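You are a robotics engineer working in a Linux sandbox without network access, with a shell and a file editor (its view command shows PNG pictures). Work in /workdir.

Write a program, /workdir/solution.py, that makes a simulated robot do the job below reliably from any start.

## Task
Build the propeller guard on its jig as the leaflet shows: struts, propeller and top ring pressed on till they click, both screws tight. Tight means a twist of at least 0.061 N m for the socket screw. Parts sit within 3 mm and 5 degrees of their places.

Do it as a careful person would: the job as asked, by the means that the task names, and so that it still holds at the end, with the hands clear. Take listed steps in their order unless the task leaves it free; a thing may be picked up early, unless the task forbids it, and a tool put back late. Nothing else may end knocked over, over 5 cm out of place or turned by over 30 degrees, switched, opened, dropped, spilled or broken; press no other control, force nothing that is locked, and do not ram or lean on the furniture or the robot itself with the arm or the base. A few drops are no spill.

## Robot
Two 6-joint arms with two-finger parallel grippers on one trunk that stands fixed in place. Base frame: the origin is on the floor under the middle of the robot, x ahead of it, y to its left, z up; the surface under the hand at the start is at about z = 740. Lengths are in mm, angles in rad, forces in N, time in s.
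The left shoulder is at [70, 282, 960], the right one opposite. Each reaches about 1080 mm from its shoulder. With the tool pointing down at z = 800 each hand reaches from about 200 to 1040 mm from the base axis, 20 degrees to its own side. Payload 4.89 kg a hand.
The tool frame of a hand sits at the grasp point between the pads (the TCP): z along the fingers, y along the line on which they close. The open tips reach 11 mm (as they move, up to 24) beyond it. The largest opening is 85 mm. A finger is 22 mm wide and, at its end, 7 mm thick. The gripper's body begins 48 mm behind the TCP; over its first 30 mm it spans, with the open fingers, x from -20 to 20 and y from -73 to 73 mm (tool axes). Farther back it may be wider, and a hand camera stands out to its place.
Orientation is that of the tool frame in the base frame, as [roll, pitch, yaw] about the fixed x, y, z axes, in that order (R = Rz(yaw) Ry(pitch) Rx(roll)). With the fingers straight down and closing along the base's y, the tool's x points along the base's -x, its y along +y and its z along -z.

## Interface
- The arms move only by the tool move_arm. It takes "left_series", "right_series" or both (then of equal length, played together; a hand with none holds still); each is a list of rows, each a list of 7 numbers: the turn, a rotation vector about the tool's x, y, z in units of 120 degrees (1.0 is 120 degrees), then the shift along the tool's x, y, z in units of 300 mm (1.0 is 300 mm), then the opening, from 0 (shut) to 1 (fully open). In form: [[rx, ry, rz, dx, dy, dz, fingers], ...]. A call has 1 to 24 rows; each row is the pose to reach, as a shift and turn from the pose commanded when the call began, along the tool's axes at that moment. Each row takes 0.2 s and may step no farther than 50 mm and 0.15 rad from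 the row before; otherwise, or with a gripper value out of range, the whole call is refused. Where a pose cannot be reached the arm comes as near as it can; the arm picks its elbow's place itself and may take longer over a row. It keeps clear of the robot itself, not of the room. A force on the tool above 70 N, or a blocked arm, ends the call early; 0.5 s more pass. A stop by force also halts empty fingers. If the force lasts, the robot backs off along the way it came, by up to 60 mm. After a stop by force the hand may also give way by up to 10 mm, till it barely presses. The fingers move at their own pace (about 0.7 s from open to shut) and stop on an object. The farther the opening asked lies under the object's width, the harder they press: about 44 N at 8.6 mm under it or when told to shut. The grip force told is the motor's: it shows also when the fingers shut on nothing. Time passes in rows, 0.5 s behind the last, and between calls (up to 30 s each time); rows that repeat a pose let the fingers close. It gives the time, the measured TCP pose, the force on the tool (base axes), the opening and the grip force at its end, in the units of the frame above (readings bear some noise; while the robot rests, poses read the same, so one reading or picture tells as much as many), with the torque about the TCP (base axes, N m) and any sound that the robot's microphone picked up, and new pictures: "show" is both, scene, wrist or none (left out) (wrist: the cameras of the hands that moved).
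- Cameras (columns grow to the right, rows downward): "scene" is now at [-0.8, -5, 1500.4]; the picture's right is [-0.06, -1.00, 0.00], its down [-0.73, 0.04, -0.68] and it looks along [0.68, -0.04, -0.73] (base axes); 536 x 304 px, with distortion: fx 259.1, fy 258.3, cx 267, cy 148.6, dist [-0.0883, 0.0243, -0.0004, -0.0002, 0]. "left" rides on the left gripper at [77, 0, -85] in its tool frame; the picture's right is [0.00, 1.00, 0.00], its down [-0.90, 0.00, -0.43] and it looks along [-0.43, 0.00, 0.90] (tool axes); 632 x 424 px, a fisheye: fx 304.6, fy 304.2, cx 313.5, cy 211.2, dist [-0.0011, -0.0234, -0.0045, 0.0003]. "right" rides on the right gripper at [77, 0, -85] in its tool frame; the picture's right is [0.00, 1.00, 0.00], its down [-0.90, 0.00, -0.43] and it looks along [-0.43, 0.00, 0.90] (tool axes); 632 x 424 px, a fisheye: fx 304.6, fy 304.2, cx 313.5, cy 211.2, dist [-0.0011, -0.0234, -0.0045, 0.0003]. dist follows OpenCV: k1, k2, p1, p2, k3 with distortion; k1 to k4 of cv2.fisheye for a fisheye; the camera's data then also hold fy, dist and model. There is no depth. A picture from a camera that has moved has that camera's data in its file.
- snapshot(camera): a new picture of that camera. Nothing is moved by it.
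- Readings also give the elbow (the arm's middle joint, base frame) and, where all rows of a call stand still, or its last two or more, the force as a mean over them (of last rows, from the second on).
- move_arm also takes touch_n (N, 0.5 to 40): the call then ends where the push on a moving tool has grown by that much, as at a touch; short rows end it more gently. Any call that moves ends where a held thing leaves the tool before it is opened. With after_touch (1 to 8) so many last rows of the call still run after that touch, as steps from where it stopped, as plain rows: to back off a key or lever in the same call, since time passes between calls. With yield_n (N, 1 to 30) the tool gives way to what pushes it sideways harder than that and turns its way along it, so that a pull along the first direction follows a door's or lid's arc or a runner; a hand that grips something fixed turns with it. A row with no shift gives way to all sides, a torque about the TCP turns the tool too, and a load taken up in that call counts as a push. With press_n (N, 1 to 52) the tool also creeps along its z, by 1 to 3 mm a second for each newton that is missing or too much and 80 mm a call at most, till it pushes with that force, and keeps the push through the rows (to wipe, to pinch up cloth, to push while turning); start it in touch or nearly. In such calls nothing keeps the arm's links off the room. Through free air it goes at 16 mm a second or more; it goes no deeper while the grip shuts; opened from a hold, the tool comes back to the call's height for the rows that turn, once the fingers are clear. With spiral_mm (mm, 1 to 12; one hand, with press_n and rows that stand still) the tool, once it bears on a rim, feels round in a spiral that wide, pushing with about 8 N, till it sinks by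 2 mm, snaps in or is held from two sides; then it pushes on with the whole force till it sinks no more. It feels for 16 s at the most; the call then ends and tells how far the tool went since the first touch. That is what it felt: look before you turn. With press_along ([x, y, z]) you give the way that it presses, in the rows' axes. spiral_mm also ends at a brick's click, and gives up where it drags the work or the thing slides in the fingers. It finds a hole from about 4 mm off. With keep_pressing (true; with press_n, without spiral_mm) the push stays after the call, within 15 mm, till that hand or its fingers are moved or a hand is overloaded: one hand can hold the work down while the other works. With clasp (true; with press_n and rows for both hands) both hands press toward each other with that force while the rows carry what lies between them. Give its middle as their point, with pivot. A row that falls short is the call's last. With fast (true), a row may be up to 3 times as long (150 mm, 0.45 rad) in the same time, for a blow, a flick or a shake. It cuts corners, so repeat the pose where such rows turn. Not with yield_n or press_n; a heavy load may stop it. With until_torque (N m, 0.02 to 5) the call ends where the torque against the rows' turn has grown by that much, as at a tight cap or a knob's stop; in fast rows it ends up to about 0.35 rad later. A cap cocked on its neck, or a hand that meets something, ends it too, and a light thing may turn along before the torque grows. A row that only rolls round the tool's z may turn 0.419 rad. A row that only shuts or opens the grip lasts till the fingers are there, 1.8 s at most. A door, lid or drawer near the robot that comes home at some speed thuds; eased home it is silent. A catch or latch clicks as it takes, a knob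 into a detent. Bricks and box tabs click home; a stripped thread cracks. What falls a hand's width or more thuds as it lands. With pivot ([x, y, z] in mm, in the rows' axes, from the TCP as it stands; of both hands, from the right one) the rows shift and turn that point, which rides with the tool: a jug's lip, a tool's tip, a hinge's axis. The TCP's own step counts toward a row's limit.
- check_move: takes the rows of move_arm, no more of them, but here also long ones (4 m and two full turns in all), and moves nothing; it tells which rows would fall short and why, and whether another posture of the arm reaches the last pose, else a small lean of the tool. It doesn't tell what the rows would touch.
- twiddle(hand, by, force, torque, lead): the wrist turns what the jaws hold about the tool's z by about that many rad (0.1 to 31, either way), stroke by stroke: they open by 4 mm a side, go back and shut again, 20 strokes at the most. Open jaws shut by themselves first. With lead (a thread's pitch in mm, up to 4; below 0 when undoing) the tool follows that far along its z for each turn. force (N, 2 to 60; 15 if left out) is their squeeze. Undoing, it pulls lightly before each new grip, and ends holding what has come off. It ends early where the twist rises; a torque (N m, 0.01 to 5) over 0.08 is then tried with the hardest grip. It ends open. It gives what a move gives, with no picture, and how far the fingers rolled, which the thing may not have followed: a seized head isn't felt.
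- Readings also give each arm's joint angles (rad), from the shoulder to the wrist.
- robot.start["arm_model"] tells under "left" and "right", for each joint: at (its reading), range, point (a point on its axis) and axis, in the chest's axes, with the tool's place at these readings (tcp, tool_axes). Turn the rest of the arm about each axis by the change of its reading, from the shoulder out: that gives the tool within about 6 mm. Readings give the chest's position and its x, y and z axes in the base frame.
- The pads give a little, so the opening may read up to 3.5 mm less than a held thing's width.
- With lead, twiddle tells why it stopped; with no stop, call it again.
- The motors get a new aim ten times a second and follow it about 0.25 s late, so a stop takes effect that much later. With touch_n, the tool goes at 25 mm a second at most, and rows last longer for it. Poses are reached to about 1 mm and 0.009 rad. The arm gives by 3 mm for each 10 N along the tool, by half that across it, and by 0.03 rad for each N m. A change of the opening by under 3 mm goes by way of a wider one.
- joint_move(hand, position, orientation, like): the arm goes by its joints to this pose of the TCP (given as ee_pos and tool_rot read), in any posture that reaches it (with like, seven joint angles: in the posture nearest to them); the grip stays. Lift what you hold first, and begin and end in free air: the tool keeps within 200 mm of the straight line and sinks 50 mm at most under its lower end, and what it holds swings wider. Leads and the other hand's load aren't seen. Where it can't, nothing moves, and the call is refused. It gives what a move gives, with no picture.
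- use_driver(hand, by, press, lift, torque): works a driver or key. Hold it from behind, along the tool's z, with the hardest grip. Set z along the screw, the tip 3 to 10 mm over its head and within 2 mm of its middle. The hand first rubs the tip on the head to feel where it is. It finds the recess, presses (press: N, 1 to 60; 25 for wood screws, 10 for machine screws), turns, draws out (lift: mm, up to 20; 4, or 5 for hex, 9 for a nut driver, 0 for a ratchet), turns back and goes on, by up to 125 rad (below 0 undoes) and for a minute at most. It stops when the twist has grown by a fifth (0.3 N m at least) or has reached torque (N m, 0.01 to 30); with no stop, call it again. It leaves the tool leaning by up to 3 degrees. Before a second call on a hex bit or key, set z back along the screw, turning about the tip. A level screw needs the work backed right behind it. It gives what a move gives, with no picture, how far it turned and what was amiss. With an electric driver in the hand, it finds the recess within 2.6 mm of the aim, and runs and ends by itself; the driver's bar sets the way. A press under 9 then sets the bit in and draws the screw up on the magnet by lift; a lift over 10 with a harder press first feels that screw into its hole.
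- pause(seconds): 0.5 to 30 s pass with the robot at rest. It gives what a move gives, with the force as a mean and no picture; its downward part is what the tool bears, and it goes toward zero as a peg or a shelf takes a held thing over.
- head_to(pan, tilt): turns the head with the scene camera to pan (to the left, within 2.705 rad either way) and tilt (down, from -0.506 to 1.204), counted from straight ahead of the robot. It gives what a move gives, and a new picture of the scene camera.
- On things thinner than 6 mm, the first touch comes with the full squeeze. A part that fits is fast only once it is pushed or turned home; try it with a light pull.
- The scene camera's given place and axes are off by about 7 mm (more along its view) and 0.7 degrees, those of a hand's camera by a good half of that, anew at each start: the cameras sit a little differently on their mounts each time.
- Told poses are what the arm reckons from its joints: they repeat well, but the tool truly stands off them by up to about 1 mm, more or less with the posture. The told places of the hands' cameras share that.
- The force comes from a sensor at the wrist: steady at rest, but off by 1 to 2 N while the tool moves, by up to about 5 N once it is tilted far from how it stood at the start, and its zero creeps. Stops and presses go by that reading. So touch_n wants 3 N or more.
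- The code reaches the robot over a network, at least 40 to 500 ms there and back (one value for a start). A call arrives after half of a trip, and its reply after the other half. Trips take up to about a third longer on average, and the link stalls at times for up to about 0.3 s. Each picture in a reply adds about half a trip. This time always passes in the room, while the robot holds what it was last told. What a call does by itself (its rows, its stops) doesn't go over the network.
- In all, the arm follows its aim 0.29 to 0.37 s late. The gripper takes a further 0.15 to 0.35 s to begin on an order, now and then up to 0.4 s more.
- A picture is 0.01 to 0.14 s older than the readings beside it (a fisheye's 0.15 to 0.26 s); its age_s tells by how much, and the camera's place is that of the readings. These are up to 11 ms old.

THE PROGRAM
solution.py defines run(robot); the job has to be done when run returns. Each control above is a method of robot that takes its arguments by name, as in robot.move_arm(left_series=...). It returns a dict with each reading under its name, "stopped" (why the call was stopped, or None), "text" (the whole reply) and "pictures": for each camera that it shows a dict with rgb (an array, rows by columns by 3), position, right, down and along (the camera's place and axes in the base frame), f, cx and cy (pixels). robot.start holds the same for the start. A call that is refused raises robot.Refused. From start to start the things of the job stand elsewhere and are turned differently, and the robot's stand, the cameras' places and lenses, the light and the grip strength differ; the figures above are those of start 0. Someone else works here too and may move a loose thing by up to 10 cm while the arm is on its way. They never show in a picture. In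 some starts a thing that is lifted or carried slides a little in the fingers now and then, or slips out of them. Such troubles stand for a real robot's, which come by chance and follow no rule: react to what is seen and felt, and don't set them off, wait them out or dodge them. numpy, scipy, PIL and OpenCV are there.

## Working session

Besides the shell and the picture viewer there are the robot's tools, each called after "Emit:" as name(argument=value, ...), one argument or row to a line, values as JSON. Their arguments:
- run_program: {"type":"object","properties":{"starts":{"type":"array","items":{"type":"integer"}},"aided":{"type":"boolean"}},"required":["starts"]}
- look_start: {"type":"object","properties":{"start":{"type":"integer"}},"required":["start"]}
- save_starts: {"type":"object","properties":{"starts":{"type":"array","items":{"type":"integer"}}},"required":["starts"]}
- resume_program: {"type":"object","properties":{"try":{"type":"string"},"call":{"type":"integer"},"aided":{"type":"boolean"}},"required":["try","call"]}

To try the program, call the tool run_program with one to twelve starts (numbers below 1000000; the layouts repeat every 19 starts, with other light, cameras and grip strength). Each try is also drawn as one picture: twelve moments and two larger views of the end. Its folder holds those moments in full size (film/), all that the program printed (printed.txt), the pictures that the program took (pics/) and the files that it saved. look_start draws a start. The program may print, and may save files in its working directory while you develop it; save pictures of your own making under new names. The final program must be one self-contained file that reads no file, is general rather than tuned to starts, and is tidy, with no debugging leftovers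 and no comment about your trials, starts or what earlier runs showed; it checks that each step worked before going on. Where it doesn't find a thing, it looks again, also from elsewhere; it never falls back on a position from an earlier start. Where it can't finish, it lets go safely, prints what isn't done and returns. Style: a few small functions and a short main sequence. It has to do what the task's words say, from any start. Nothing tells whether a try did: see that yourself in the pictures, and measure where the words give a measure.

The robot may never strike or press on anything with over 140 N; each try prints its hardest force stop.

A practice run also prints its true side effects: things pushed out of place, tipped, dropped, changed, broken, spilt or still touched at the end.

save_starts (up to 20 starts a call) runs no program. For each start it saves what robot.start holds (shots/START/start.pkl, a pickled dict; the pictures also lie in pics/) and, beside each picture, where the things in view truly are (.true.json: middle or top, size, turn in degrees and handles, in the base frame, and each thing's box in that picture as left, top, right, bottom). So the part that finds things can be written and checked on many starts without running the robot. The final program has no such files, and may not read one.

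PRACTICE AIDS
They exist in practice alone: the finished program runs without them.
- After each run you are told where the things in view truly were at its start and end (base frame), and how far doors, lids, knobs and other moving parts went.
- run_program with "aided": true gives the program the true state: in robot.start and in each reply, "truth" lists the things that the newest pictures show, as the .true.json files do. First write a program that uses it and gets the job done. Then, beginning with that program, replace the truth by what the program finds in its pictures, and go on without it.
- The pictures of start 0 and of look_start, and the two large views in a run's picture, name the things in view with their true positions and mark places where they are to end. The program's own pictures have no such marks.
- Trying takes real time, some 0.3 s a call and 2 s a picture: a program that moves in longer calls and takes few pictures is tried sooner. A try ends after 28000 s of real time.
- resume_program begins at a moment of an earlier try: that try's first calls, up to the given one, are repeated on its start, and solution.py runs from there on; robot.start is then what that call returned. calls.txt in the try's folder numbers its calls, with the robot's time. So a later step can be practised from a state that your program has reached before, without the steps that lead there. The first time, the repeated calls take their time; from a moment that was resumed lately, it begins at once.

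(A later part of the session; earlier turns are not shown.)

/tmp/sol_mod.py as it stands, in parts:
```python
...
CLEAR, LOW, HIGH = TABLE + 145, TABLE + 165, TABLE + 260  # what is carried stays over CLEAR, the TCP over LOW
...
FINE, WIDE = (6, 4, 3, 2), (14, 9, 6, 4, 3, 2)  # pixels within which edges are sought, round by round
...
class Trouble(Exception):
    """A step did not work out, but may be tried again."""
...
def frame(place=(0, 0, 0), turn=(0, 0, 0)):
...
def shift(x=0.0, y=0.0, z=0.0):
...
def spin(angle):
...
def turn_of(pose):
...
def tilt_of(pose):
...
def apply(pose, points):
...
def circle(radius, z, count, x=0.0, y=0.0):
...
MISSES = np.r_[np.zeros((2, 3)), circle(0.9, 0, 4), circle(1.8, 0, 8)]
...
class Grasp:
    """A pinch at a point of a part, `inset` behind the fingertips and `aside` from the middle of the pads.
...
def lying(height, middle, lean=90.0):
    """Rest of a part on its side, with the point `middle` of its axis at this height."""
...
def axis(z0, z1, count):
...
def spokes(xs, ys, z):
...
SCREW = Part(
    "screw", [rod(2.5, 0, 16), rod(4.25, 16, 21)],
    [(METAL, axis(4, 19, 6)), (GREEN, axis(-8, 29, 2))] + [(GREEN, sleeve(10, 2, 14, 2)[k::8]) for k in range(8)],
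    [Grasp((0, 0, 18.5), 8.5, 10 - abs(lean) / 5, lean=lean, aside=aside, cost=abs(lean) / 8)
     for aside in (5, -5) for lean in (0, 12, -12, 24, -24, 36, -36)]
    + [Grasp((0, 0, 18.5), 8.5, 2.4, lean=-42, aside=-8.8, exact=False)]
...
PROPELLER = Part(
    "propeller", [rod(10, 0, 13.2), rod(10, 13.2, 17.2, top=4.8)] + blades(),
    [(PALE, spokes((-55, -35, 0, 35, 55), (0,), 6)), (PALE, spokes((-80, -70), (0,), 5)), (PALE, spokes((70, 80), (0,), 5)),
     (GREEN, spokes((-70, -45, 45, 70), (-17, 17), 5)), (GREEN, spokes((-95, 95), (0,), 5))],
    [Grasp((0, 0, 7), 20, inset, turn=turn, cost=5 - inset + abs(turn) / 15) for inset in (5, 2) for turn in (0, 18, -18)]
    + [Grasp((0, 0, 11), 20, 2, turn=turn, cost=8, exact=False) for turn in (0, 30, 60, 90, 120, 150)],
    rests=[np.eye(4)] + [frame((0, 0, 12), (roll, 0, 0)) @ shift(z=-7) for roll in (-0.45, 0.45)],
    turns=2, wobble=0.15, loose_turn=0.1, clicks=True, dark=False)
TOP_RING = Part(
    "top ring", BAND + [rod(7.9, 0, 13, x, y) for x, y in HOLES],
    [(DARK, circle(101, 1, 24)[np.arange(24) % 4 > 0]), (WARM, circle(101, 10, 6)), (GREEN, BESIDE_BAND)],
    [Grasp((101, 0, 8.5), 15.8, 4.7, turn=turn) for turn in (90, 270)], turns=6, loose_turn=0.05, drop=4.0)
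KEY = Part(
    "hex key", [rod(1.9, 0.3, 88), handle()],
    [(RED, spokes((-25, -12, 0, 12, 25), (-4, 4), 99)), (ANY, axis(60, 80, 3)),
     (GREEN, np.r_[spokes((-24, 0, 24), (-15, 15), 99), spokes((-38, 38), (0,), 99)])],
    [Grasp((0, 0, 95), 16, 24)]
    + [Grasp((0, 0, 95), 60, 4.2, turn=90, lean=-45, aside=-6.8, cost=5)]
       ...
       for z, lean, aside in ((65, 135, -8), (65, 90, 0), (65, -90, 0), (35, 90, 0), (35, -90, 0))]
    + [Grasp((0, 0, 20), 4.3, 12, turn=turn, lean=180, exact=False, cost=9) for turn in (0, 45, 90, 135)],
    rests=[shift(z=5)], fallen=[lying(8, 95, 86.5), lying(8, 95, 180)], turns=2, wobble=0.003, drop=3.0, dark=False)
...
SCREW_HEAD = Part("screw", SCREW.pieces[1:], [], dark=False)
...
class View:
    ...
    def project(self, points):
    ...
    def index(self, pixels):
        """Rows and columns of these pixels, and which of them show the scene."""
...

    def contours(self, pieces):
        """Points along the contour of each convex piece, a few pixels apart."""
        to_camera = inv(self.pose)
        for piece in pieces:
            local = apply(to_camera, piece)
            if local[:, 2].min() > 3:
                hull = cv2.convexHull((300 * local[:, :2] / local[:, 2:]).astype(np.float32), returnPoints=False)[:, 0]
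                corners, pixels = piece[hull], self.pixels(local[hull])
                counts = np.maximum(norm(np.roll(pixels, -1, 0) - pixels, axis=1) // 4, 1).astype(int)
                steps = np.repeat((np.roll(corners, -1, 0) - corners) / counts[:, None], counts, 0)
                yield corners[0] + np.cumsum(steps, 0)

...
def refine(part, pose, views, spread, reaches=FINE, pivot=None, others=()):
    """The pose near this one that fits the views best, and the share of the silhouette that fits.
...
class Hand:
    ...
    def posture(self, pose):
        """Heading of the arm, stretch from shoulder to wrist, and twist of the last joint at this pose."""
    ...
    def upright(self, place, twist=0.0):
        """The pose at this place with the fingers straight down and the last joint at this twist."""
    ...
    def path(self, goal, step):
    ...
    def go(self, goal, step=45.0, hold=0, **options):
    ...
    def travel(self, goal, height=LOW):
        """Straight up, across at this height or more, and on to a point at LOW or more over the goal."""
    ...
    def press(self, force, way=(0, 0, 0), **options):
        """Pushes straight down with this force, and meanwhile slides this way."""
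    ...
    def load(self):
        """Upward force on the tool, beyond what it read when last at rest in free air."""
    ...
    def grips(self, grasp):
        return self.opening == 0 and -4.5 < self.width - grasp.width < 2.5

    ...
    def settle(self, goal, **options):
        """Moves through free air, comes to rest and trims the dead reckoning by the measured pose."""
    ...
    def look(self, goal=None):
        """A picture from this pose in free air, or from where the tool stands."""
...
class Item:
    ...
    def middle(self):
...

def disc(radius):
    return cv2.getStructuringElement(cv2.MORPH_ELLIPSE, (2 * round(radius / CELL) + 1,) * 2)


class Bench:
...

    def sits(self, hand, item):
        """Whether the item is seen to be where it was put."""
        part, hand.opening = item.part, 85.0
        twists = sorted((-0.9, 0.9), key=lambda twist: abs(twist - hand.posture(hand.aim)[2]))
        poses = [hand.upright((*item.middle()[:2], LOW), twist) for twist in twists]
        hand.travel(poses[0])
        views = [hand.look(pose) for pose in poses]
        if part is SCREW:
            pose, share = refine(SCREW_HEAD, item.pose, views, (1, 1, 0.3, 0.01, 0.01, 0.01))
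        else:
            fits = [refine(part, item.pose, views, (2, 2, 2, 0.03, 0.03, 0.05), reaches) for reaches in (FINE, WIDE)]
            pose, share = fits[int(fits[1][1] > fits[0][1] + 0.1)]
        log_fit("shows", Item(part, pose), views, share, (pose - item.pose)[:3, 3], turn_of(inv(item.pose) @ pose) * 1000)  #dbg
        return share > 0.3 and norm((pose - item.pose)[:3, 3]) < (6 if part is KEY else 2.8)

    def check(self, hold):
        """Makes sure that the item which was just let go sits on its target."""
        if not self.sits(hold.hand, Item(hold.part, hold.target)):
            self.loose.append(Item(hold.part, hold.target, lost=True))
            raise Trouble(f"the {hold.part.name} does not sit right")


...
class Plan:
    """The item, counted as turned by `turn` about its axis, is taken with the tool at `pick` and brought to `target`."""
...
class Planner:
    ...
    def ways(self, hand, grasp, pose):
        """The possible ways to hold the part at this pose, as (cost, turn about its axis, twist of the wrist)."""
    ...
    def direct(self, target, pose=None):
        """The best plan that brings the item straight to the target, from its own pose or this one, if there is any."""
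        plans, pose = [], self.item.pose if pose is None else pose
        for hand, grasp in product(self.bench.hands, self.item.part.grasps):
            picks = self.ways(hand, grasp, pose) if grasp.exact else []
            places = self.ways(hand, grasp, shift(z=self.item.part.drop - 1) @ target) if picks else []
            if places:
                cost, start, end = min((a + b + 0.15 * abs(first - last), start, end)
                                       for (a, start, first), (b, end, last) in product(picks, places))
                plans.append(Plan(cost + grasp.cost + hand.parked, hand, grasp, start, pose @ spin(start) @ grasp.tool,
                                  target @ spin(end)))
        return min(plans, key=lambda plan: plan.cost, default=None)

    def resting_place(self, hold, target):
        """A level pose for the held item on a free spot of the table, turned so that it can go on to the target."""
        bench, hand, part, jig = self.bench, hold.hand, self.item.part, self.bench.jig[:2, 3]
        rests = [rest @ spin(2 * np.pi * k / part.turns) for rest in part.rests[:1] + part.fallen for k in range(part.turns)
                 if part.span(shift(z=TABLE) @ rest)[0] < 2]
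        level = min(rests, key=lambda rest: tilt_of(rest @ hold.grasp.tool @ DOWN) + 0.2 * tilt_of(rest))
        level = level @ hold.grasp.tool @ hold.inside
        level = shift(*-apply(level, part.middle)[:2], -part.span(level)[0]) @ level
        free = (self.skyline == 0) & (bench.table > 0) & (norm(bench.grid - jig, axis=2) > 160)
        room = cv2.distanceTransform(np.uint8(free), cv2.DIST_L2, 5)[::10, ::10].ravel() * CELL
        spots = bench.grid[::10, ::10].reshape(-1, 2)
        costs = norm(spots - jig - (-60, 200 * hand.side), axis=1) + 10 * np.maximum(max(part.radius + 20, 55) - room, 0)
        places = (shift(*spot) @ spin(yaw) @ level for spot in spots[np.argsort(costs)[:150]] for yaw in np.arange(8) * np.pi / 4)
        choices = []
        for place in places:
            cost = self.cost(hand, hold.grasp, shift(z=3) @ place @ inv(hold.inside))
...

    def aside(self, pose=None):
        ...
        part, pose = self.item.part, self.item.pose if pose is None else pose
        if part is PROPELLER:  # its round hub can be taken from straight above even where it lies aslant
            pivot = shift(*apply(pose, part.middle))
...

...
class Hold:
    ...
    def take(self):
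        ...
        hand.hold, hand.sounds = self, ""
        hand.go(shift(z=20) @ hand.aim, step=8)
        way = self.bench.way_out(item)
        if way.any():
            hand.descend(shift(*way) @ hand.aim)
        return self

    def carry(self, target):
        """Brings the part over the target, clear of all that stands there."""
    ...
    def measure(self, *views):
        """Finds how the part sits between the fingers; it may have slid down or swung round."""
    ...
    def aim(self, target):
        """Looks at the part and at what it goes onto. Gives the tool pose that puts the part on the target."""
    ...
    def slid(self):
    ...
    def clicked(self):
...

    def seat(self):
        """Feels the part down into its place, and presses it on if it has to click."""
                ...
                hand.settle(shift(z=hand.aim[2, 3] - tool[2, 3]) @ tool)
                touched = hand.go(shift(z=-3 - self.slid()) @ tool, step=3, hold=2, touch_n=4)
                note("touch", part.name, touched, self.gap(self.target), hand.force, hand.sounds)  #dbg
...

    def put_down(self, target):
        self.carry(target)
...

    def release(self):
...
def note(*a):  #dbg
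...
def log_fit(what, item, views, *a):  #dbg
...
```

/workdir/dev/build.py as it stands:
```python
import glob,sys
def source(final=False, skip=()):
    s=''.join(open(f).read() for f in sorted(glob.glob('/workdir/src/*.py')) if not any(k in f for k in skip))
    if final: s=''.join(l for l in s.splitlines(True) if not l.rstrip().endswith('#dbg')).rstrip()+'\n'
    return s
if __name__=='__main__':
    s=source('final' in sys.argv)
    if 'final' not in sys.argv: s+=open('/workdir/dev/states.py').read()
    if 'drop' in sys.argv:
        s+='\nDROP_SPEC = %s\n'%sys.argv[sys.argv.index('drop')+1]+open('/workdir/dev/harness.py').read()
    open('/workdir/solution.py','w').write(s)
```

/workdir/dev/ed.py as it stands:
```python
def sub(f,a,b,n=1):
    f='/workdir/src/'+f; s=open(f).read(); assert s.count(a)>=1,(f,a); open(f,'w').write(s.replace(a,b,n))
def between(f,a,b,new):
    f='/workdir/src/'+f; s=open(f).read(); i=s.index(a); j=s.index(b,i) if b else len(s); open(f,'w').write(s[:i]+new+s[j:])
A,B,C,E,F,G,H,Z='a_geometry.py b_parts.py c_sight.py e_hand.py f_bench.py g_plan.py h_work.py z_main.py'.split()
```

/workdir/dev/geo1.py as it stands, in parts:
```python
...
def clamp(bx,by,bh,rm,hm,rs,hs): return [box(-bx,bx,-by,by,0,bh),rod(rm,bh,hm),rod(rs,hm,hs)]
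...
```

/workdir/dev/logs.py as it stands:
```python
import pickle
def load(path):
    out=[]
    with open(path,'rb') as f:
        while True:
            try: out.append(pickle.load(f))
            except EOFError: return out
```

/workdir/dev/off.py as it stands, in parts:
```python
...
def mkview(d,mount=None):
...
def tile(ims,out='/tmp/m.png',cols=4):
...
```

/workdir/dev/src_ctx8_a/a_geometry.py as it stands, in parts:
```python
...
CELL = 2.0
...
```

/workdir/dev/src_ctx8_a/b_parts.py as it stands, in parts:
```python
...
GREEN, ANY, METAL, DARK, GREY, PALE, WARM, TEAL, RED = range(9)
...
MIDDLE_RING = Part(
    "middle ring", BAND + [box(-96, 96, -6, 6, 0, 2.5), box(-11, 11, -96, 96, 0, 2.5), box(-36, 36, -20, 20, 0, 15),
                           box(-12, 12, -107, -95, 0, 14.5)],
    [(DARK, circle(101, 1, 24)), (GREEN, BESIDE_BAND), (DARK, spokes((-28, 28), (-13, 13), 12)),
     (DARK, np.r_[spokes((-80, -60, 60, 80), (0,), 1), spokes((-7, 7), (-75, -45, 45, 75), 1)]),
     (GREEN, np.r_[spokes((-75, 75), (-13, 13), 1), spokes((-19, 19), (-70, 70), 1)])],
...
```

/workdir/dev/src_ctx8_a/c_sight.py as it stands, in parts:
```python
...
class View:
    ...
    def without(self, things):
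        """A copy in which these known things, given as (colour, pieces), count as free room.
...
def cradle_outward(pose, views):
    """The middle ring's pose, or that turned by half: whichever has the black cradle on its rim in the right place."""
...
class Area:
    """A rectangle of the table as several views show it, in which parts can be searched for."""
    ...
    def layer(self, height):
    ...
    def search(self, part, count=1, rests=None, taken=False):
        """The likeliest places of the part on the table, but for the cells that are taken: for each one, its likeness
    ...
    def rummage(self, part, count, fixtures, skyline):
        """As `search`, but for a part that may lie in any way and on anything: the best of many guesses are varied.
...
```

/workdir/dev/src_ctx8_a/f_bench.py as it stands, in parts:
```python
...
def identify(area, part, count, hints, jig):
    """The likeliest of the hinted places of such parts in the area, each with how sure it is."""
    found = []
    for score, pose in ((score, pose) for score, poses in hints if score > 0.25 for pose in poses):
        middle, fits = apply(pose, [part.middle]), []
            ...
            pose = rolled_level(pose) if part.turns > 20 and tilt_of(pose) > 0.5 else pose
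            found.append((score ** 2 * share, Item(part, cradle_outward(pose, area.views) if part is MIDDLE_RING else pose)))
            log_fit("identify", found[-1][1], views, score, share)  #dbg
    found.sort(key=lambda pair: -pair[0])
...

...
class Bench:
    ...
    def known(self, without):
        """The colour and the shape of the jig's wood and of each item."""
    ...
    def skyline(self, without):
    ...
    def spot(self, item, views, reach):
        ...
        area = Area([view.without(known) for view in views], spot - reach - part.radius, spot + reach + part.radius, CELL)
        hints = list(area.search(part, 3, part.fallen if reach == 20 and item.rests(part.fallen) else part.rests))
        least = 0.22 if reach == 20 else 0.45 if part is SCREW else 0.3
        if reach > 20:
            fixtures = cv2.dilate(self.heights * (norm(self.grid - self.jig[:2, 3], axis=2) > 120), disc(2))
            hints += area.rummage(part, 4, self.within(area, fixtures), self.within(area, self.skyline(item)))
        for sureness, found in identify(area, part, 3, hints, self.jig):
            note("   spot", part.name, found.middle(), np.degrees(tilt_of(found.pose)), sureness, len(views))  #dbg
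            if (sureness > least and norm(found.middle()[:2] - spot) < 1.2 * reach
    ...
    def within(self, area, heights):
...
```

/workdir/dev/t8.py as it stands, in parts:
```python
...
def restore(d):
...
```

```bash
cd /workdir/dev; cat > /tmp/x.py <<'E'
from ed import *
sub(E,"-4.5 < self.width - grasp.width < 2.5","-4.5 < self.width - grasp.width < 2.5 + 0.1 * grasp.width")
sub(B,"turn=turn, cost=8, exact=False) for turn in (0, 30, 60, 90, 120, 150)],","turn=turn, cost=8 + abs(turn) / 30, exact=False) for turn in (0, 30, -30, 60, -60, 90)],")
sub(B,"""    turns=2, wobble=0.15, loose_turn=0.1, clicks=True, dark=False)""","""    fallen=[lying(10, 8.6), lying(11, 8.6, 143), lying(8.6, 8.6, 180)], turns=2, wobble=0.15, loose_turn=0.1, clicks=True,
    dark=False)""")
sub(B,"""Grasp((0, 0, 20), 4.3, 12, turn=turn, lean=180, exact=False, cost=9) for turn in (0, 45, 90, 135)],""",
"""Grasp((0, 0, 20), 4.3, 12, turn=turn, lean=lean, exact=False, cost=9) for turn in (0, 60, 120) for lean in (180, 150)],""")
between(G,"        if part is PROPELLER:  # its round","        return min(plans","""        grasps = part.grasps
        if part is PROPELLER:  # its round hub can be taken from straight above however it lies
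            grasps = [grasp for grasp in grasps if tilt_of(pose) < 0.8 or not grasp.exact]
            pose = shift(*apply(pose, part.middle)) @ spin(np.arctan2(pose[1, 0], pose[0, 0])) @ shift(*-part.middle)
        plans = [Plan(cost + grasp.cost + hand.parked, hand, grasp, turn, pose @ spin(turn) @ grasp.tool)
                 for hand, grasp in product(self.bench.hands, grasps) for cost, turn, _ in self.ways(hand, grasp, pose)]
""")
sub(G,"""        level = level @ hold.grasp.tool @ hold.inside
""","""        level = level @ hold.grasp.tool @ hold.inside
        if part is PROPELLER:  # rolled toward upright, it tips over onto its next face
            level = level @ frame(turn=(-np.clip(np.arctan2(level[2, 1], level[2, 2]), -0.75, 0.75), 0, 0))
""")
sub(H,"""        hand.go(shift(z=20) @ hand.aim, step=8)
        hand.travel(hand.aim)


def recover""","""        hand.go(hand.aim @ shift(z=-20) if self.part is PROPELLER else shift(z=20) @ hand.aim, step=8)
        hand.travel(hand.aim)


def recover""")
between(H,"    def seat(self):","    def put_down",'''    def home(self):
        return self.clicked() if self.part.clicks else self.gap(self.target) <= self.part.drop

    def feel(self):
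        """Feels round for the way down, as long as the part gets deeper by that."""
        part, gap = self.part, np.inf
        if not part.clicks:
            self.measure(self.hand.look())
        while not self.home() and part not in (KEY, TOP_RING) and self.gap(self.target) < gap - 5:
            gap = self.gap(self.target)
            self.hand.press(16 if part.clicks else 5, spiral_mm=2.5)
            note("pressed", self.gap(self.target), self.hand.force, self.hand.sounds, self.hand.reply["stopped"])  #dbg

    def seat(self):
        """Lowers the part into its place, and presses it on if it has to click."""
        hand = self.hand
        self.carry(self.target)
        for miss in MISSES[:5]:
            tool = shift(*miss) @ self.aim(self.target)
            if not self.clicked():
                hand.settle(shift(z=hand.aim[2, 3] - tool[2, 3]) @ tool)
                touched = hand.go(shift(z=-3 - self.slid()) @ tool, step=3, hold=2, touch_n=4)
                note("touch", self.part.name, touched, self.gap(self.target), hand.force, hand.sounds)  #dbg
            if not self.home():
                self.feel()
            if self.home():
                return self.release()
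            hand.go(shift(z=self.hover) @ tool, step=5)
        raise Trouble(f"the {self.part.name} does not go in")

''')
sub(H,"                touched = hand.go(shift(z=-3","                hand.go(shift(z=-3")
sub(H,'note("touch", self.part.name, touched, ','note("touch", self.part.name, bool(hand.reply["stopped"]), ')
between(F,"    def sits(self","    def check(self",'''    def sits(self, hand, item):
        """Whether the item is seen to be where it was put; in doubt, it looks from two more sides."""
        hand.opening = 85.0
        for twists in (sorted((-0.9, 0.9), key=lambda twist: abs(twist - hand.posture(hand.aim)[2])), (0, 1.8)):
            poses = [hand.upright((*item.middle()[:2], LOW), twist) for twist in twists]
            hand.travel(poses[0])
            if shows(item, [hand.look(pose) for pose in poses]):
                return True
        return False

''')
sub(F,'''def disc(radius):''','''def shows(item, views):
    """Whether the views show the item in its place. A screw's head also has to hide the dark hole in the clamp."""
    if item.part is SCREW:
        pose, share = refine(SCREW_HEAD, item.pose, views, (1, 1, 0.3, 0.01, 0.01, 0.01))
        hole, plate = (apply(item.pose, circle(radius, 13, 12)) for radius in (1.2, 6.3))
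        share += 0.3 * min(max(view.brightness(hole) / view.brightness(plate) for view in views), 1) - 0.22
    else:
        fits = [refine(item.part, item.pose, views, (2, 2, 2, 0.03, 0.03, 0.05), reaches) for reaches in (FINE, WIDE)]
        pose, share = fits[int(fits[1][1] > fits[0][1] + 0.1)]
    log_fit("shows", Item(item.part, pose), views, share, (pose - item.pose)[:3, 3], turn_of(inv(item.pose) @ pose) * 1000)  #dbg
    return share > 0.3 and norm(apply(pose, item.part.middle) - item.middle()) < (6 if item.part is KEY else 2.8)


def disc(radius):''')
sub(C,'''    def contours(self, pieces):''','''    def brightness(self, points):
        return np.median(self.image[self.index(self.project(points))[:2]]) + 1

    def contours(self, pieces):''')
E
python - < /tmp/x.py; cat > /tmp/x.py <<'E'
from off import *
import sol_mod as S, glob,os
out=[]
S.log_fit=lambda w,i,v,s,*a: out.append(round(float(s),2))
for d in sorted(glob.glob('/workdir/runs/0[34]*')):
    if not os.path.exists(d+'/fits.pkl'): continue
    try: F=[f for f in load(d+'/fits.pkl') if f[0]=='shows' and f[1]=='screw']
    except Exception as e: continue
    if not F: continue
    L=load(d+'/log.pkl')
    for n,f in enumerate(F[:2]):
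        vs=[mkview(L[k]) for k in f[3]]; out.clear()
        pose=shift(*-np.array(f[4][1]))@f[2]
        print(os.path.basename(d),n,[bool(shows(Item(SCREW,p),vs)) for p in [pose]+([shift(-58,0,0)@pose] if n==0 else [])],out)
E
python - < /tmp/x.py; python t8.py 040_start57 130 132; python t8.py 040_start60 178
```

```text
031_start26 0 [True, False] [0.74, 0.05]
033_start46 0 [True, False] [0.65, 0.04]
033_start46 1 [True] [0.51]
033_start55 0 [True, False] [0.73, 0.11]
033_start55 1 [True] [0.8]
035_start46 0 [True, False] [0.82, 0.12]
036_start46 0 [True, False] [0.78, 0.09]
037_start46 0 [True, False] [0.71, 0.08]
037_start46 1 [True] [0.47]
040_start57 0 [True, False] [0.72, 0.08]
040_start57 1 [True] [0.69]
040_start60 0 [True, False] [0.71, 0.12]
040_start60 1 [True] [0.8]
040_start66 0 [True, False] [0.83, 0.03]
040_start66 1 [True] [0.68]
040_start67 0 [True, False] [0.73, 0.17]
040_start67 1 [True] [0.52]
040_start68 0 [True, False] [0.83, 0.15]
040_start68 1 [True] [0.67]
040_start69 0 [True, False] [0.43, 0.26]
== 130 propeller [ 851. -388.  755.] 20
   spot propeller [ 862.81 -382.88  749.49] 7.72 0.12 2
   spot propeller [ 811.4  -413.47  748.39] 3.31 0.01 2
== 132 propeller [ 851. -388.  755.] 130
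   spot propeller [ 993.04 -384.38  823.38] 90.45 0.1 4
   spot propeller [ 863.38 -382.78  751.31] 35.95 0.04 4
   spot propeller [ 863.62 -227.76  836.11] 123.06 0.04 4
== 178 hex key [897. -59. 792.] 20
   spot hex key [896.82 -58.15 791.16] 179.66 0.8 2
   true ([896.0, -58.0, 791.0], 180) t 1.8
   aside (np.float64(12.3), (0, 0, 20), 150)
```

```bash
cd /workdir/dev; cat > /tmp/x.py <<'E'
from t8 import *
run='040_start57'; L=load(f'/workdir/runs/{run}/log.pkl')
d=[d for d in load(f'/workdir/runs/{run}/bench.pkl') if d['views'][-1]+1==132][0]
b,item=restore(d); vs=[mkview(L[k]) for k in d['views']]
print([t for t in vs[0].d['truth'] if 'prop' in t['name']])
ims=[]
for v in vs:
    u=v.project(np.array([[863,-383,750.]]))[0].astype(int); x0,y0=max(u[0]-150,0),max(u[1]-120,0)
    ims.append(cv2.resize(v.d['rgb'][y0:y0+240,x0:x0+300],None,fx=2,fy=2,interpolation=cv2.INTER_CUBIC))
tile(ims,cols=2)
S.note=lambda *a:None; S.log_fit=lambda *a:None
spot=item.middle()[:2]
area=Area([v.without(b.known(item)) for v in vs],spot-150,spot+150,CELL)
for rests in (PROPELLER.rests,PROPELLER.fallen[:1],PROPELLER.fallen[1:]):
    h=list(area.search(PROPELLER,2,rests)); print([(round(float(s),2),[apply(p,PROPELLER.middle).round() for p in ps]) for s,ps in h])
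    print([(round(float(s),2),i.middle().round(),np.degrees(tilt_of(i.pose)).round()) for s,i in identify(area,PROPELLER,3,h,b.jig)])
E
python - < /tmp/x.py
```

```text
[{'name': 'white propeller', 'centre': [864.0, -384.0, 750.0], 'size': [178.0, 20.0, 17.0], 'yaw': 113.0, 'tilt': 95, 'foot_top_z': [737.0, 764.0]}]
[(0.34, [array([ 858., -380.,  753.]), array([ 862., -380.,  753.])]), (0.3, [array([ 925., -372.,  753.]), array([ 925., -371.,  753.])])]
[(0.04, array([ 864., -383.,  751.]), np.float64(38.0)), (0.01, array([ 923., -371.,  751.]), np.float64(29.0))]
[(0.27, [array([ 923., -366.,  750.])]), (0.26, [array([ 863., -378.,  750.])])]
[(0.06, array([ 864., -383.,  751.]), np.float64(95.0)), (0.01, array([ 922., -367.,  758.]), np.float64(90.0))]
[(0.29, [array([ 925., -368.,  751.]), array([ 925., -370.,  749.])]), (0.27, [array([ 861., -386.,  751.]), array([ 863., -386.,  749.])])]
[(0.02, array([ 862., -384.,  750.]), np.float64(143.0)), (0.01, array([ 923., -368.,  750.]), np.float64(143.0))]
```

View /tmp/m.png

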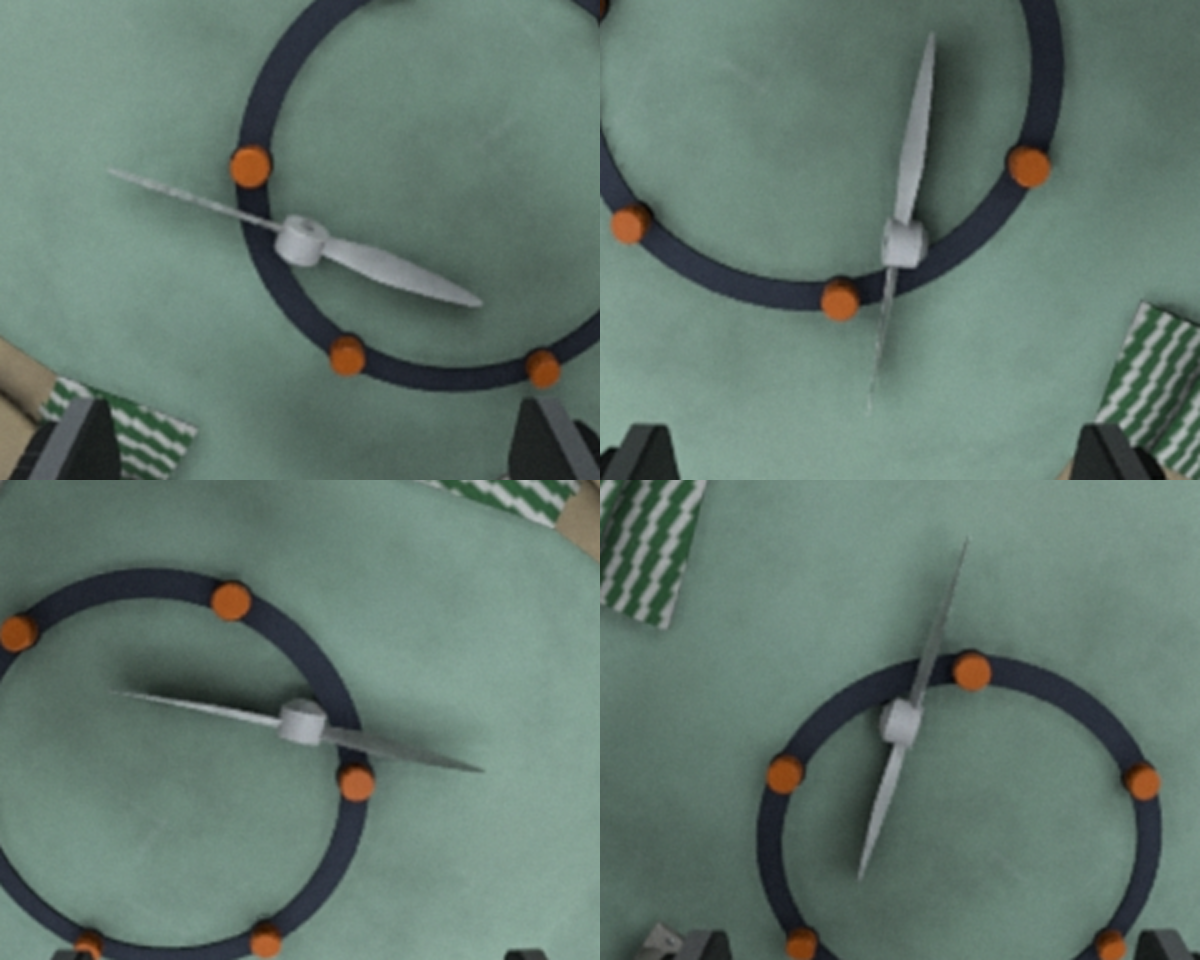

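```bash
cd /workdir/dev; cat > /tmp/x.py <<'E'
from ed import *
sub(F,"""        hints = list(area.search(part, 3, part.fallen if reach == 20 and item.rests(part.fallen) else part.rests))
""","""        hints = list(area.search(part, 3, part.fallen if reach == 20 and item.rests(part.fallen) else part.rests))
        if part is PROPELLER and (reach > 20 or tilt_of(item.pose) > 0.8):
            hints += area.search(part, 3, part.fallen)
""")
sub(F,"""    found = []
    for score, pose in ((score, pose) for score, poses in hints if score > 0.25 for pose in poses):""","""    found, least = [], 0.12 if part is PROPELLER else 0.25
    for score, pose in ((score, pose) for score, poses in hints if score > least for pose in poses):""")
sub(F,"""            found.append((score ** 2 * share, Item(part, cradle_outward(pose, area.views) if part is MIDDLE_RING else pose)))
""","""            pose = cradle_outward(pose, area.views) if part is MIDDLE_RING else pose
            score = max(score, share - 0.1) if part is PROPELLER else score  # edge-on blades show only by their outline
            found.append((score ** 2 * share, Item(part, pose)))
""")
E
python - < /tmp/x.py; python t8.py 040_start57 130 132; grep -n "propeller" ../runs/040_start57/notes.txt | cut -c1-150 | tail -32
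```

```text
== 130 propeller [ 851. -388.  755.] 20
   spot propeller [ 862.81 -382.88  749.49] 7.72 0.12 2
   spot propeller [ 811.4  -413.47  748.39] 3.31 0.01 2
== 132 propeller [ 851. -388.  755.] 130
   spot propeller [ 993.04 -384.38  823.38] 90.45 0.1 4
   spot propeller [ 863.38 -382.78  751.31] 35.95 0.04 4
   spot propeller [ 863.62 -227.76  836.11] 123.06 0.04 4
222:[154]    spot propeller [590.87 276.24 761.74] 22.86 0.11 2
223:[154]    spot propeller [505.43 250.62 752.5 ] 25.27 0.07 2
224:[156]    spot propeller [593.45 245.39 758.69] 33.68 0.21 4
225:[156]    spot propeller [594.03 336.32 762.26] 13.23 0.16 4
226:[156]    spot propeller [592.19 312.68 756.73] 0.07 0.14 4
227:[156] inspect failed propeller [593.51 244.75 754.77]
228:[158]    spot propeller [994.9  252.24 755.3 ] 59.93 0.37 2
229:[158] rake propeller None
230:[178]    spot propeller [961.26  65.59 761.24] 35.73 0.32 4
231:[178]    spot propeller [956.9   21.7  748.63] 0.1 0.24 4
232:[178]    spot propeller [627.   149.5  756.63] 0.09 0.14 4
233:[178] inspect failed propeller [762.61   1.2  757.1 ]
234:[182]    spot propeller [999.25 241.71 748.67] 0.11 0.23 4
235:[182]    spot propeller [981.73 144.75 750.88] 13.79 0.12 4
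236:[182]    spot propeller [1086.5   329.97  758.07] 32.55 0.11 4
237:[182] inspect failed propeller [992.71 248.52 755.13]
238:[184]    spot propeller [595.11 348.53 754.33] 9.3 0.23 2
239:[184] plan propeller left 10.93 (0, 0, 7) 0.0 9.3 0.0
240:[185] take propeller [593.8 348.5 754.3] 0.12 [-1.29 -0.08 -0.03]
241:[185] TROUBLE the propeller is not where it was
242:[187]    spot propeller [594.14 347.73 751.76] 10.65 0.25 2
243:[187] plan propeller left 8.0 (0, 0, 11) 0.0 0.06 aside
244:[188] take propeller [594.7 348.2 751.8] 0.19 [0.54 0.51 0.02]
245:[188] TROUBLE the propeller is not where it was
246:[190]    spot propeller [594.02 349.01 752.31] 13.15 0.23 2
247:[190] plan propeller left 8.01 (0, 0, 11) 0.0 0.12 aside
248:[191] take propeller [594.  349.9 752.3] 0.28 [-0.08  0.94  0.02]
249:[191] TROUBLE the propeller is not where it was
250:[193]    spot propeller [594.04 348.85 753.45] 18.23 0.25 2
251:[193] plan propeller left 5.63 (0, 0, 7) 0.0 0.31 aside
252:[194] take propeller [592.8 348.9 753.4] 0.16 [-1.24  0.02 -0.  ]
253:[194] TROUBLE the propeller is not where it was
```

```bash
cd /workdir/dev; grep -n "edge-on" ../src/f_bench.py /tmp/sol_mod.py; head -8 data.py; cat > /tmp/x.py <<'E'
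from t8 import *
run='040_start57'; L=load(f'/workdir/runs/{run}/log.pkl')
d=[d for d in load(f'/workdir/runs/{run}/bench.pkl') if d['views'][-1]+1==132][0]
b,item=restore(d); vs=[mkview(L[k]) for k in d['views']]
S.note=lambda *a:None; S.log_fit=lambda w,i,v,sc,sh:print('   ',i.middle().round(),np.degrees(tilt_of(i.pose)).round(),round(float(sc),2),round(sh,2))
spot=item.middle()[:2]
area=Area([v.without(b.known(item)) for v in vs],spot-220,spot+220,CELL)
for rests in (PROPELLER.rests,PROPELLER.fallen[:1],PROPELLER.fallen):
    h=list(area.search(PROPELLER,3,rests)); print([(round(float(s),2),[(apply(p,PROPELLER.middle).round(),round(tilt_of(p),1)) for p in ps]) for s,ps in h])
    identify(area,PROPELLER,3,h,b.jig)
E
python - < /tmp/x.py
```

```text
../src/f_bench.py:86:            score = max(score, share - 0.1) if part is PROPELLER else score  # edge-on blades show only by their outline
/tmp/sol_mod.py:860:            score = max(score, share - 0.1) if part is PROPELLER else score  # edge-on blades show only by their outline
from off import *
import glob,time
NAMES={'spoked middle ring':MIDDLE_RING,'carbon arm tube':TUBE,'motor clamp':CLAMP,'guard strut':STRUT,'socket screw':SCREW,'white propeller':PROPELLER,'top guard ring':TOP_RING,'red hex key':KEY,'lower guard ring':LOWER_RING}
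def dataset(path):
    L=load(path); tr={}
    for d in L:
        for t in d['truth']:
            if t['name'] in NAMES: tr[(t['name'],tuple(t['centre']))]=t
[(0.44, [(array([ 941., -370.,  749.]), np.float64(0.0)), (array([ 937., -362.,  753.]), np.float64(0.4)), (array([ 939., -371.,  753.]), np.float64(0.4))]), (0.34, [(array([ 925., -393.,  753.]), np.float64(0.4)), (array([ 925., -392.,  753.]), np.float64(0.4))]), (0.34, [(array([ 858., -380.,  753.]), np.float64(0.4)), (array([ 862., -380.,  753.]), np.float64(0.4))])]
    [ 940. -370.  749.] 5.0 0.44 0.12
    [ 937. -363.  751.] 14.0 0.44 0.13
    [ 926. -392.  754.] 22.0 0.34 0.09
    [ 927. -392.  754.] 18.0 0.34 0.09
    [ 861. -383.  753.] 33.0 0.34 0.31
    [ 864. -383.  751.] 38.0 0.34 0.33
[(0.42, [(array([ 939., -362.,  750.]), np.float64(1.6))]), (0.37, [(array([ 947., -388.,  750.]), np.float64(1.6))]), (0.31, [(array([ 923., -398.,  750.]), np.float64(1.6))])]
    [ 940. -361.  750.] 90.0 0.42 0.16
    [ 946. -390.  750.] 90.0 0.37 0.11
    [ 922. -398.  758.] 90.0 0.31 0.06
[(0.45, [(array([ 939., -362.,  750.]), np.float64(1.6)), (array([ 937., -362.,  751.]), np.float64(2.5)), (array([ 937., -360.,  749.]), np.float64(3.1))]), (0.37, [(array([ 947., -388.,  750.]), np.float64(1.6)), (array([ 945., -386.,  751.]), np.float64(2.5)), (array([ 925., -390.,  749.]), np.float64(3.1))]), (0.31, [(array([ 923., -398.,  750.]), np.float64(1.6)), (array([ 923., -396.,  751.]), np.float64(2.5))])]
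    [ 940. -361.  750.] 90.0 0.45 0.16
    [ 940. -361.  758.] 143.0 0.45 0.12
    [ 938. -362.  749.] 180.0 0.45 0.11
    [ 946. -390.  750.] 90.0 0.37 0.11
    [ 944. -385.  758.] 143.0 0.37 0.12
    [ 924. -390.  757.] 180.0 0.37 0.1
    [ 922. -398.  758.] 90.0 0.31 0.06
    [ 924. -397.  750.] 143.0 0.31 0.07
```

```bash
cd /workdir/dev; cat > /tmp/x.py <<'E'
from off import *
import glob,os
T=[];N=[]
for d in sorted(glob.glob('/workdir/runs/0[34]*')):
    if not os.path.exists(d+'/fits.pkl'): continue
    try: F=[f for f in load(d+'/fits.pkl') if f[0]=='identify' and f[1]=='propeller']
    except Exception as e: continue
    if not F: continue
    L=load(d+'/log.pkl'); best={}
    for f in F:
        tr=[t for k in f[3] for t in (L[k]['truth'] or []) if 'prop' in t['name']]
        m=apply(f[2],PROPELLER.middle); ok=any(norm(m-t['centre'])<6 for t in tr)
        if ok: 
            key=max(f[3]); best[key]=max(best.get(key,(0,0)),(round(float(f[4][1]),2),round(float(f[4][0]),2)))
        elif L[0]['truth']: N.append((round(float(f[4][1]),2),round(float(f[4][0]),2)))
    print(os.path.basename(d),best)
print(sorted(N)[::-1][:25])
E
python - < /tmp/x.py
```

```text
030_start21 {20: (0.86, 0.94)}
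031_start26 {24: (0.92, 0.94), 233: (0.97, 1.0), 236: (0.96, 1.0), 241: (0.93, 1.0), 244: (0.93, 0.99), 247: (0.94, 0.99)}
033_start46 {25: (0.92, 0.99), 112: (0.92, 0.99), 115: (0.97, 0.99)}
033_start55 {25: (0.95, 0.96), 141: (0.96, 0.99)}
040_start57 {25: (0.85, 0.87), 126: (0.97, 0.98), 129: (0.33, 0.6), 131: (0.38, 0.33)}
040_start60 {25: (0.89, 0.99)}
040_start66 {24: (0.96, 0.99), 124: (0.92, 1.0)}
040_start67 {24: (0.94, 0.99), 102: (0.95, 0.99)}
040_start68 {24: (0.94, 1.0), 110: (0.92, 1.0)}
040_start69 {25: (0.91, 0.99)}
[(0.61, 0.78), (0.54, 0.74), (0.54, 0.74), (0.54, 0.69), (0.54, 0.65), (0.51, 0.8), (0.51, 0.71), (0.51, 0.59), (0.49, 0.74), (0.49, 0.73), (0.48, 0.74), (0.48, 0.73), (0.48, 0.59), (0.47, 0.73), (0.47, 0.72), (0.47, 0.59), (0.46, 0.72), (0.46, 0.72), (0.46, 0.61), (0.46, 0.59), (0.46, 0.58), (0.45, 0.73), (0.45, 0.72), (0.45, 0.7), (0.45, 0.69)]
```

```bash
cd /workdir/dev; cat > /tmp/x.py <<'E'
from ed import *
sub(F,"score = max(score, share - 0.1) if part is PROPELLER else score  # edge-on blades show only by their outline","score = share if part is PROPELLER else score  # its thin blades show better by outline than by colour")
between(F,"        if part is PROPELLER and (reach > 20","        for sureness, found in identify","""        least = 0.22 if reach == 20 else 0.45 if part is SCREW else 0.3
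        if reach > 20:
            fixtures = self.within(area, cv2.dilate(self.heights * (norm(self.grid - self.jig[:2, 3], axis=2) > 120), disc(2)))
            hints += area.rummage(part, 4, fixtures, self.within(area, self.skyline(item)))
            hints += area.search(part, 4 * (part is PROPELLER), part.fallen, fixtures > 2)
""")
sub(F,"hints += area.search(part, 4 * (part is PROPELLER), part.fallen, fixtures > 2)","hints += area.search(part, 4, part.fallen, fixtures > 2) if part is PROPELLER else []")
E
python - < /tmp/x.py; python t8.py 040_start57 130 132; cat harness.py
```

```text
== 130 propeller [ 851. -388.  755.] 20
   spot propeller [ 862.81 -382.88  749.49] 7.72 0.04 2
   spot propeller [ 811.4  -413.47  748.39] 3.31 0.0 2
== 132 propeller [ 851. -388.  755.] 130
   spot propeller [ 993.04 -384.38  823.38] 90.45 0.06 4
   spot propeller [ 863.38 -382.78  751.31] 35.95 0.05 4
   spot propeller [ 941.2 -361.9  758. ] 90.07 0.0 4
# practice harness: drops parts on purpose. DROP_SPEC: {"steps": [...], "phase": (lo, hi), "until": n}
import traceback
_carry, _persist, _rng, _done = Hold.carry, persist, np.random.default_rng(DROP_SPEC.get("seed", 1)), set()
def _drop_carry(self, target):
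    k = "key" if self.part is KEY else len(self.bench.built)
    if not DROP_SPEC["steps"].get(k) or norm((target - self.bench.jig)[:2, 3]) > 110:
        return _carry(self, target)
    hand, tool = self.hand, target @ inv(self.inside)
    phase = DROP_SPEC["steps"][k].pop(0)
    hang = max(pose[2, 3] - apply(pose @ self.inside, self.part.corners)[:, 2].min() for pose in (tool, hand.aim))
    top = max(LOW, CLEAR + hang)
    if phase < 0:
        poses = hand.path(raised(hand.aim, top), 12); n = int(len(poses) * (1 + phase))
    else:
        hand.go(raised(hand.aim, top), step=25)
        poses = hand.path(hand.within_reach(raised(tool, top)), 45); n = int(len(poses) * phase)
    poses = (poses + [poses[-1]] * 8)[:n + 3]
    if len(poses) > 20:
        hand.play(poses[:-12]); n -= len(poses) - 12; poses = poses[-12:]
    steps = [inv(hand.aim) @ pose for pose in poses]
    rows = [[*turn_of(s) * 1.5 / np.pi, *s[:3, 3] / 300, 0 if j < n else min((self.grasp.width + 8) / 85, 1)] for j, s in enumerate(steps)]
    hand.read(hand.robot.move_arm(**{hand.name + "_series": rows}))
    hand.aim, hand.opening = hand.pose, min(self.grasp.width + 8, 85)
    note("DROP", k, self.part.name, phase, hand.pose[:3, 3] - self.bench.jig[:3, 3])
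    raise Trouble("dropped on purpose")
Hold.carry, TRIES = _drop_carry, 12
def run(robot):
    robot = Counting(robot)
    bench = load_state(robot, "/workdir/runs/" + DROP_SPEC["state"]) if "state" in DROP_SPEC else Bench(robot)
    CALLS[1] = CALLS[0] + DROP_SPEC.get("cap", 200)
    for n in DROP_SPEC["tasks"]:  # 0 bearings, 1 room, built+1 fit (2..12), 13/14 tighten, 15 key back, 16 prop, 17 top, 18 press, "k" = key carried only
        try:
            if n == "k":
                def key_out(bench):
                    while True:
                        hold = hold_key(bench)
                        if not hold.grasp.lean: break
                        return_key(bench)
                    hold.carry(bench.jig @ SCREW_PLACES[0] @ shift(z=21))
                persist(bench, key_out)
            else:
                persist(bench, *TASKS[n][1:])
        except Exception as e:
            print("FAILED", n, repr(e), flush=True); note("FAILED", n, traceback.format_exc()[-600:] if not isinstance(e, Hopeless) else e)
            if isinstance(e, SystemError): return
            recover(bench)
            break
```

```bash
cd /workdir/dev; cat > /tmp/x.py <<'E'
from t8 import *
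run='040_start57'; L=load(f'/workdir/runs/{run}/log.pkl')
d=[d for d in load(f'/workdir/runs/{run}/bench.pkl') if d['views'][-1]+1==132][0]
b,item=restore(d); vs=[mkview(L[k]) for k in d['views']]
S.note=lambda *a:None; S.log_fit=lambda w,i,v,sc,sh:print('   ',i.middle().round(),np.degrees(tilt_of(i.pose)).round(),round(float(sc),2),round(sh,2))
spot=item.middle()[:2]
area=Area([v.without(b.known(item)) for v in vs],spot-220,spot+220,CELL)
fx=b.within(area, cv2.dilate(b.heights * (norm(b.grid - b.jig[:2, 3], axis=2) > 120), disc(2)))
h=list(area.search(PROPELLER,6,PROPELLER.fallen,fx>2)); print([(round(float(s),2),[(apply(p,PROPELLER.middle).round(),round(tilt_of(p),1)) for p in ps]) for s,ps in h])
g=lambda a: np.dstack([cv2.resize(np.uint8(a),None,fx=2,fy=2)]*3)
tile([g(np.clip(fx*8,0,255)),g(b.within(area,b.table)*255),g(area.layer(8)[PALE]),g(area.layer(8)[GREEN])],cols=4)
E
python - < /tmp/x.py
```

```text
[(0.45, [(array([ 939., -362.,  750.]), np.float64(1.6)), (array([ 937., -362.,  751.]), np.float64(2.5)), (array([ 937., -360.,  749.]), np.float64(3.1))]), (0.37, [(array([ 947., -388.,  750.]), np.float64(1.6)), (array([ 945., -386.,  751.]), np.float64(2.5)), (array([ 925., -390.,  749.]), np.float64(3.1))]), (0.31, [(array([ 923., -398.,  750.]), np.float64(1.6)), (array([ 923., -396.,  751.]), np.float64(2.5))]), (0.3, [(array([ 861., -252.,  751.]), np.float64(2.5)), (array([ 859., -252.,  749.]), np.float64(3.1))]), (0.27, [(array([ 863., -378.,  750.]), np.float64(1.6)), (array([ 861., -386.,  751.]), np.float64(2.5)), (array([ 863., -386.,  749.]), np.float64(3.1))]), (0.26, [(array([1007., -424.,  750.]), np.float64(1.6)), (array([1007., -426.,  751.]), np.float64(2.5)), (array([1005., -426.,  749.]), np.float64(3.1))])]
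```

View /tmp/m.png

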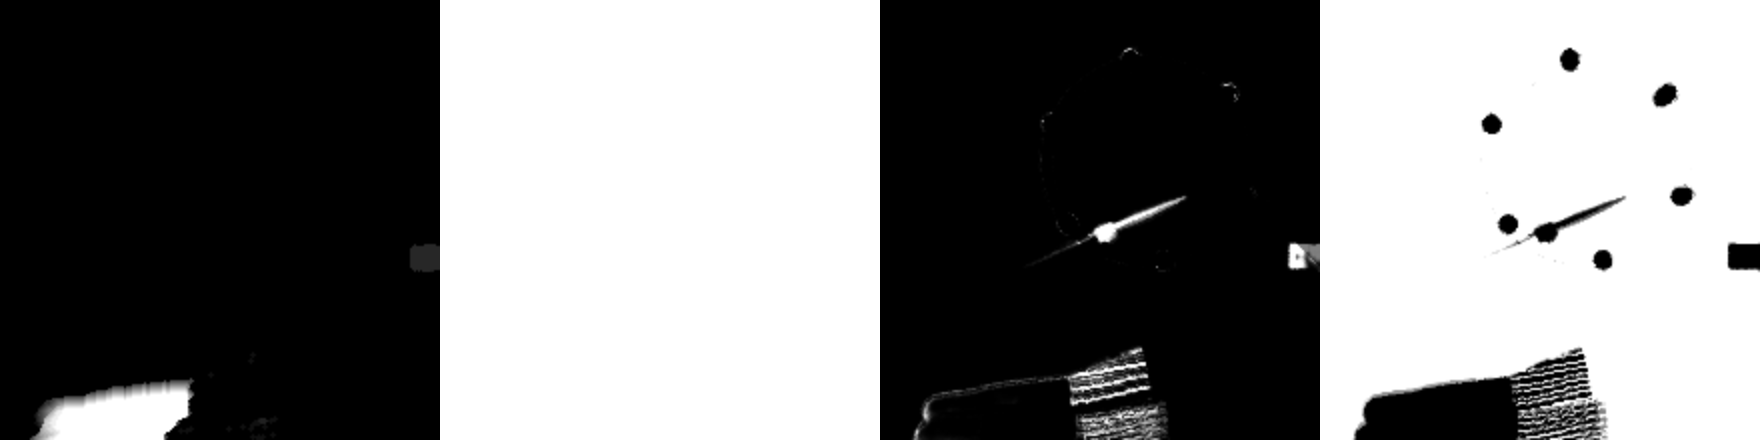

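```bash
cd /workdir/dev; cat > /tmp/x.py <<'E'
from ed import *
between(B,"    [(PALE, spokes((-55, -35, 0","    [Grasp((0, 0, 7), 20","""    [(PALE, spokes((-55, -35, 0, 35, 55), (0,), 6)), (PALE, circle(6, 8, 8)), (PALE, spokes((-80, -65, 65, 80), (0,), 5)),
     (GREEN, spokes((-70, -45, 45, 70), (-17, 17), 5)), (GREEN, spokes((-95, 95), (0,), 5)),
     (GREEN, np.r_[spokes((-8, 8), (-17, 17), 8), axis(-7, 25, 2)])],
""")
E
python - < /tmp/x.py; python t8.py 040_start57 130 132; cat > /tmp/x.py <<'E'
from data import *
import sol_mod as S, os
os.chdir('/tmp'); S.note=lambda *a:None; S.log_fit=lambda *a:None
for run in ['040_start57','040_start60','040_start66','040_start68','031_start26','033_start55','033_start46']:
    L=load(f'/workdir/runs/{run}/log.pkl'); 
    T=[t for d in L[:26] for t in d['truth'] if 'prop' in t['name']][0]; J=[t for d in L[:26] for t in d['truth'] if 'lower' in t['name']][0]
    jig=shift(*J['centre'][:2],748.5)
    vs=[mkview(d,L[12]['mount'] if k<13 else L[25]['mount']) for k,d in enumerate(L[:26])]
    area=Area(vs,jig[:2,3]-(290,620),jig[:2,3]+(340,620),CELL)
    h=list(area.search(PROPELLER,5)); print(run,T['centre'],T['tilt'],[(round(float(s),2),apply(ps[0],PROPELLER.middle).round()[:2].tolist()) for s,ps in h[:3]])
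    print('    ',[(round(float(s),2),i.middle().round().tolist()) for s,i in identify(area,PROPELLER,3,h,jig)])
E
python - < /tmp/x.py
```

```text
== 130 propeller [ 851. -388.  755.] 20
   spot propeller [ 865.49 -382.15  749.46] 80.46 0.08 2
   spot propeller [ 863.47 -403.28  757.03] 17.85 0.04 2
== 132 propeller [ 851. -388.  755.] 130
   spot propeller [ 864.29 -382.63  750.76] 94.34 0.57 4
   true ([864.0, -384.0, 750.0], 95) t 23.2
   aside (np.float64(9.1), (0, 0, 11), 0.0)
040_start57 [850.0, -388.0, 755.0] 30 [(0.83, [846.0, -388.0]), (0.57, [999.0, 258.0]), (0.56, [955.0, 8.0])]
     [(0.61, [850.0, -388.0, 755.0]), (0.06, [1000.0, 257.0, 750.0]), (0.03, [958.0, 8.0, 749.0])]
040_start60 [763.0, -463.0, 748.0] 0 [(0.89, [767.0, -468.0]), (0.72, [589.0, -72.0]), (0.69, [755.0, -446.0])]
     [(0.7, [763.0, -464.0, 749.0]), (0.02, [593.0, -104.0, 751.0]), (0.02, [778.0, -494.0, 750.0])]
040_start66 [614.0, -378.0, 749.0] 1 [(0.9, [613.0, -380.0]), (0.64, [635.0, -366.0]), (0.59, [587.0, -386.0])]
     [(0.86, [612.0, -377.0, 750.0]), (0.07, [824.0, 77.0, 755.0]), (0.02, [546.0, -404.0, 752.0])]
040_start68 [578.0, -528.0, 748.0] 0 [(0.91, [579.0, -532.0]), (0.66, [587.0, -552.0]), (0.65, [563.0, -500.0])]
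     [(0.81, [577.0, -527.0, 749.0]), (0.02, [565.0, -501.0, 751.0]), (0.02, [490.0, -74.0, 749.0])]
031_start26 [606.0, -383.0, 751.0] 5 [(0.81, [607.0, -390.0]), (0.68, [489.0, -88.0]), (0.62, [489.0, -58.0])]
     [(0.78, [606.0, -384.0, 751.0]), (0.03, [488.0, -87.0, 748.0]), (0.01, [496.0, -59.0, 760.0])]
033_start55 [704.0, -483.0, 753.0] 10 [(0.92, [703.0, -486.0]), (0.72, [539.0, -72.0]), (0.65, [539.0, -98.0])]
     [(0.84, [704.0, -484.0, 753.0]), (0.03, [686.0, -510.0, 753.0]), (0.03, [717.0, -459.0, 756.0])]
033_start46 [804.0, -334.0, 749.0] 1 [(0.81, [801.0, -336.0]), (0.73, [589.0, 28.0]), (0.66, [781.0, -318.0])]
     [(0.78, [804.0, -334.0, 749.0]), (0.04, [829.0, -354.0, 750.0]), (0.02, [589.0, 26.0, 748.0])]
```

```bash
cd /workdir/dev; python build.py; python -m pyflakes ../solution.py 2>&1 | head; python -c "
import sys; sys.path.insert(0,'/workdir'); import solution"
```

```text
python3.13: No module named pyflakes
```

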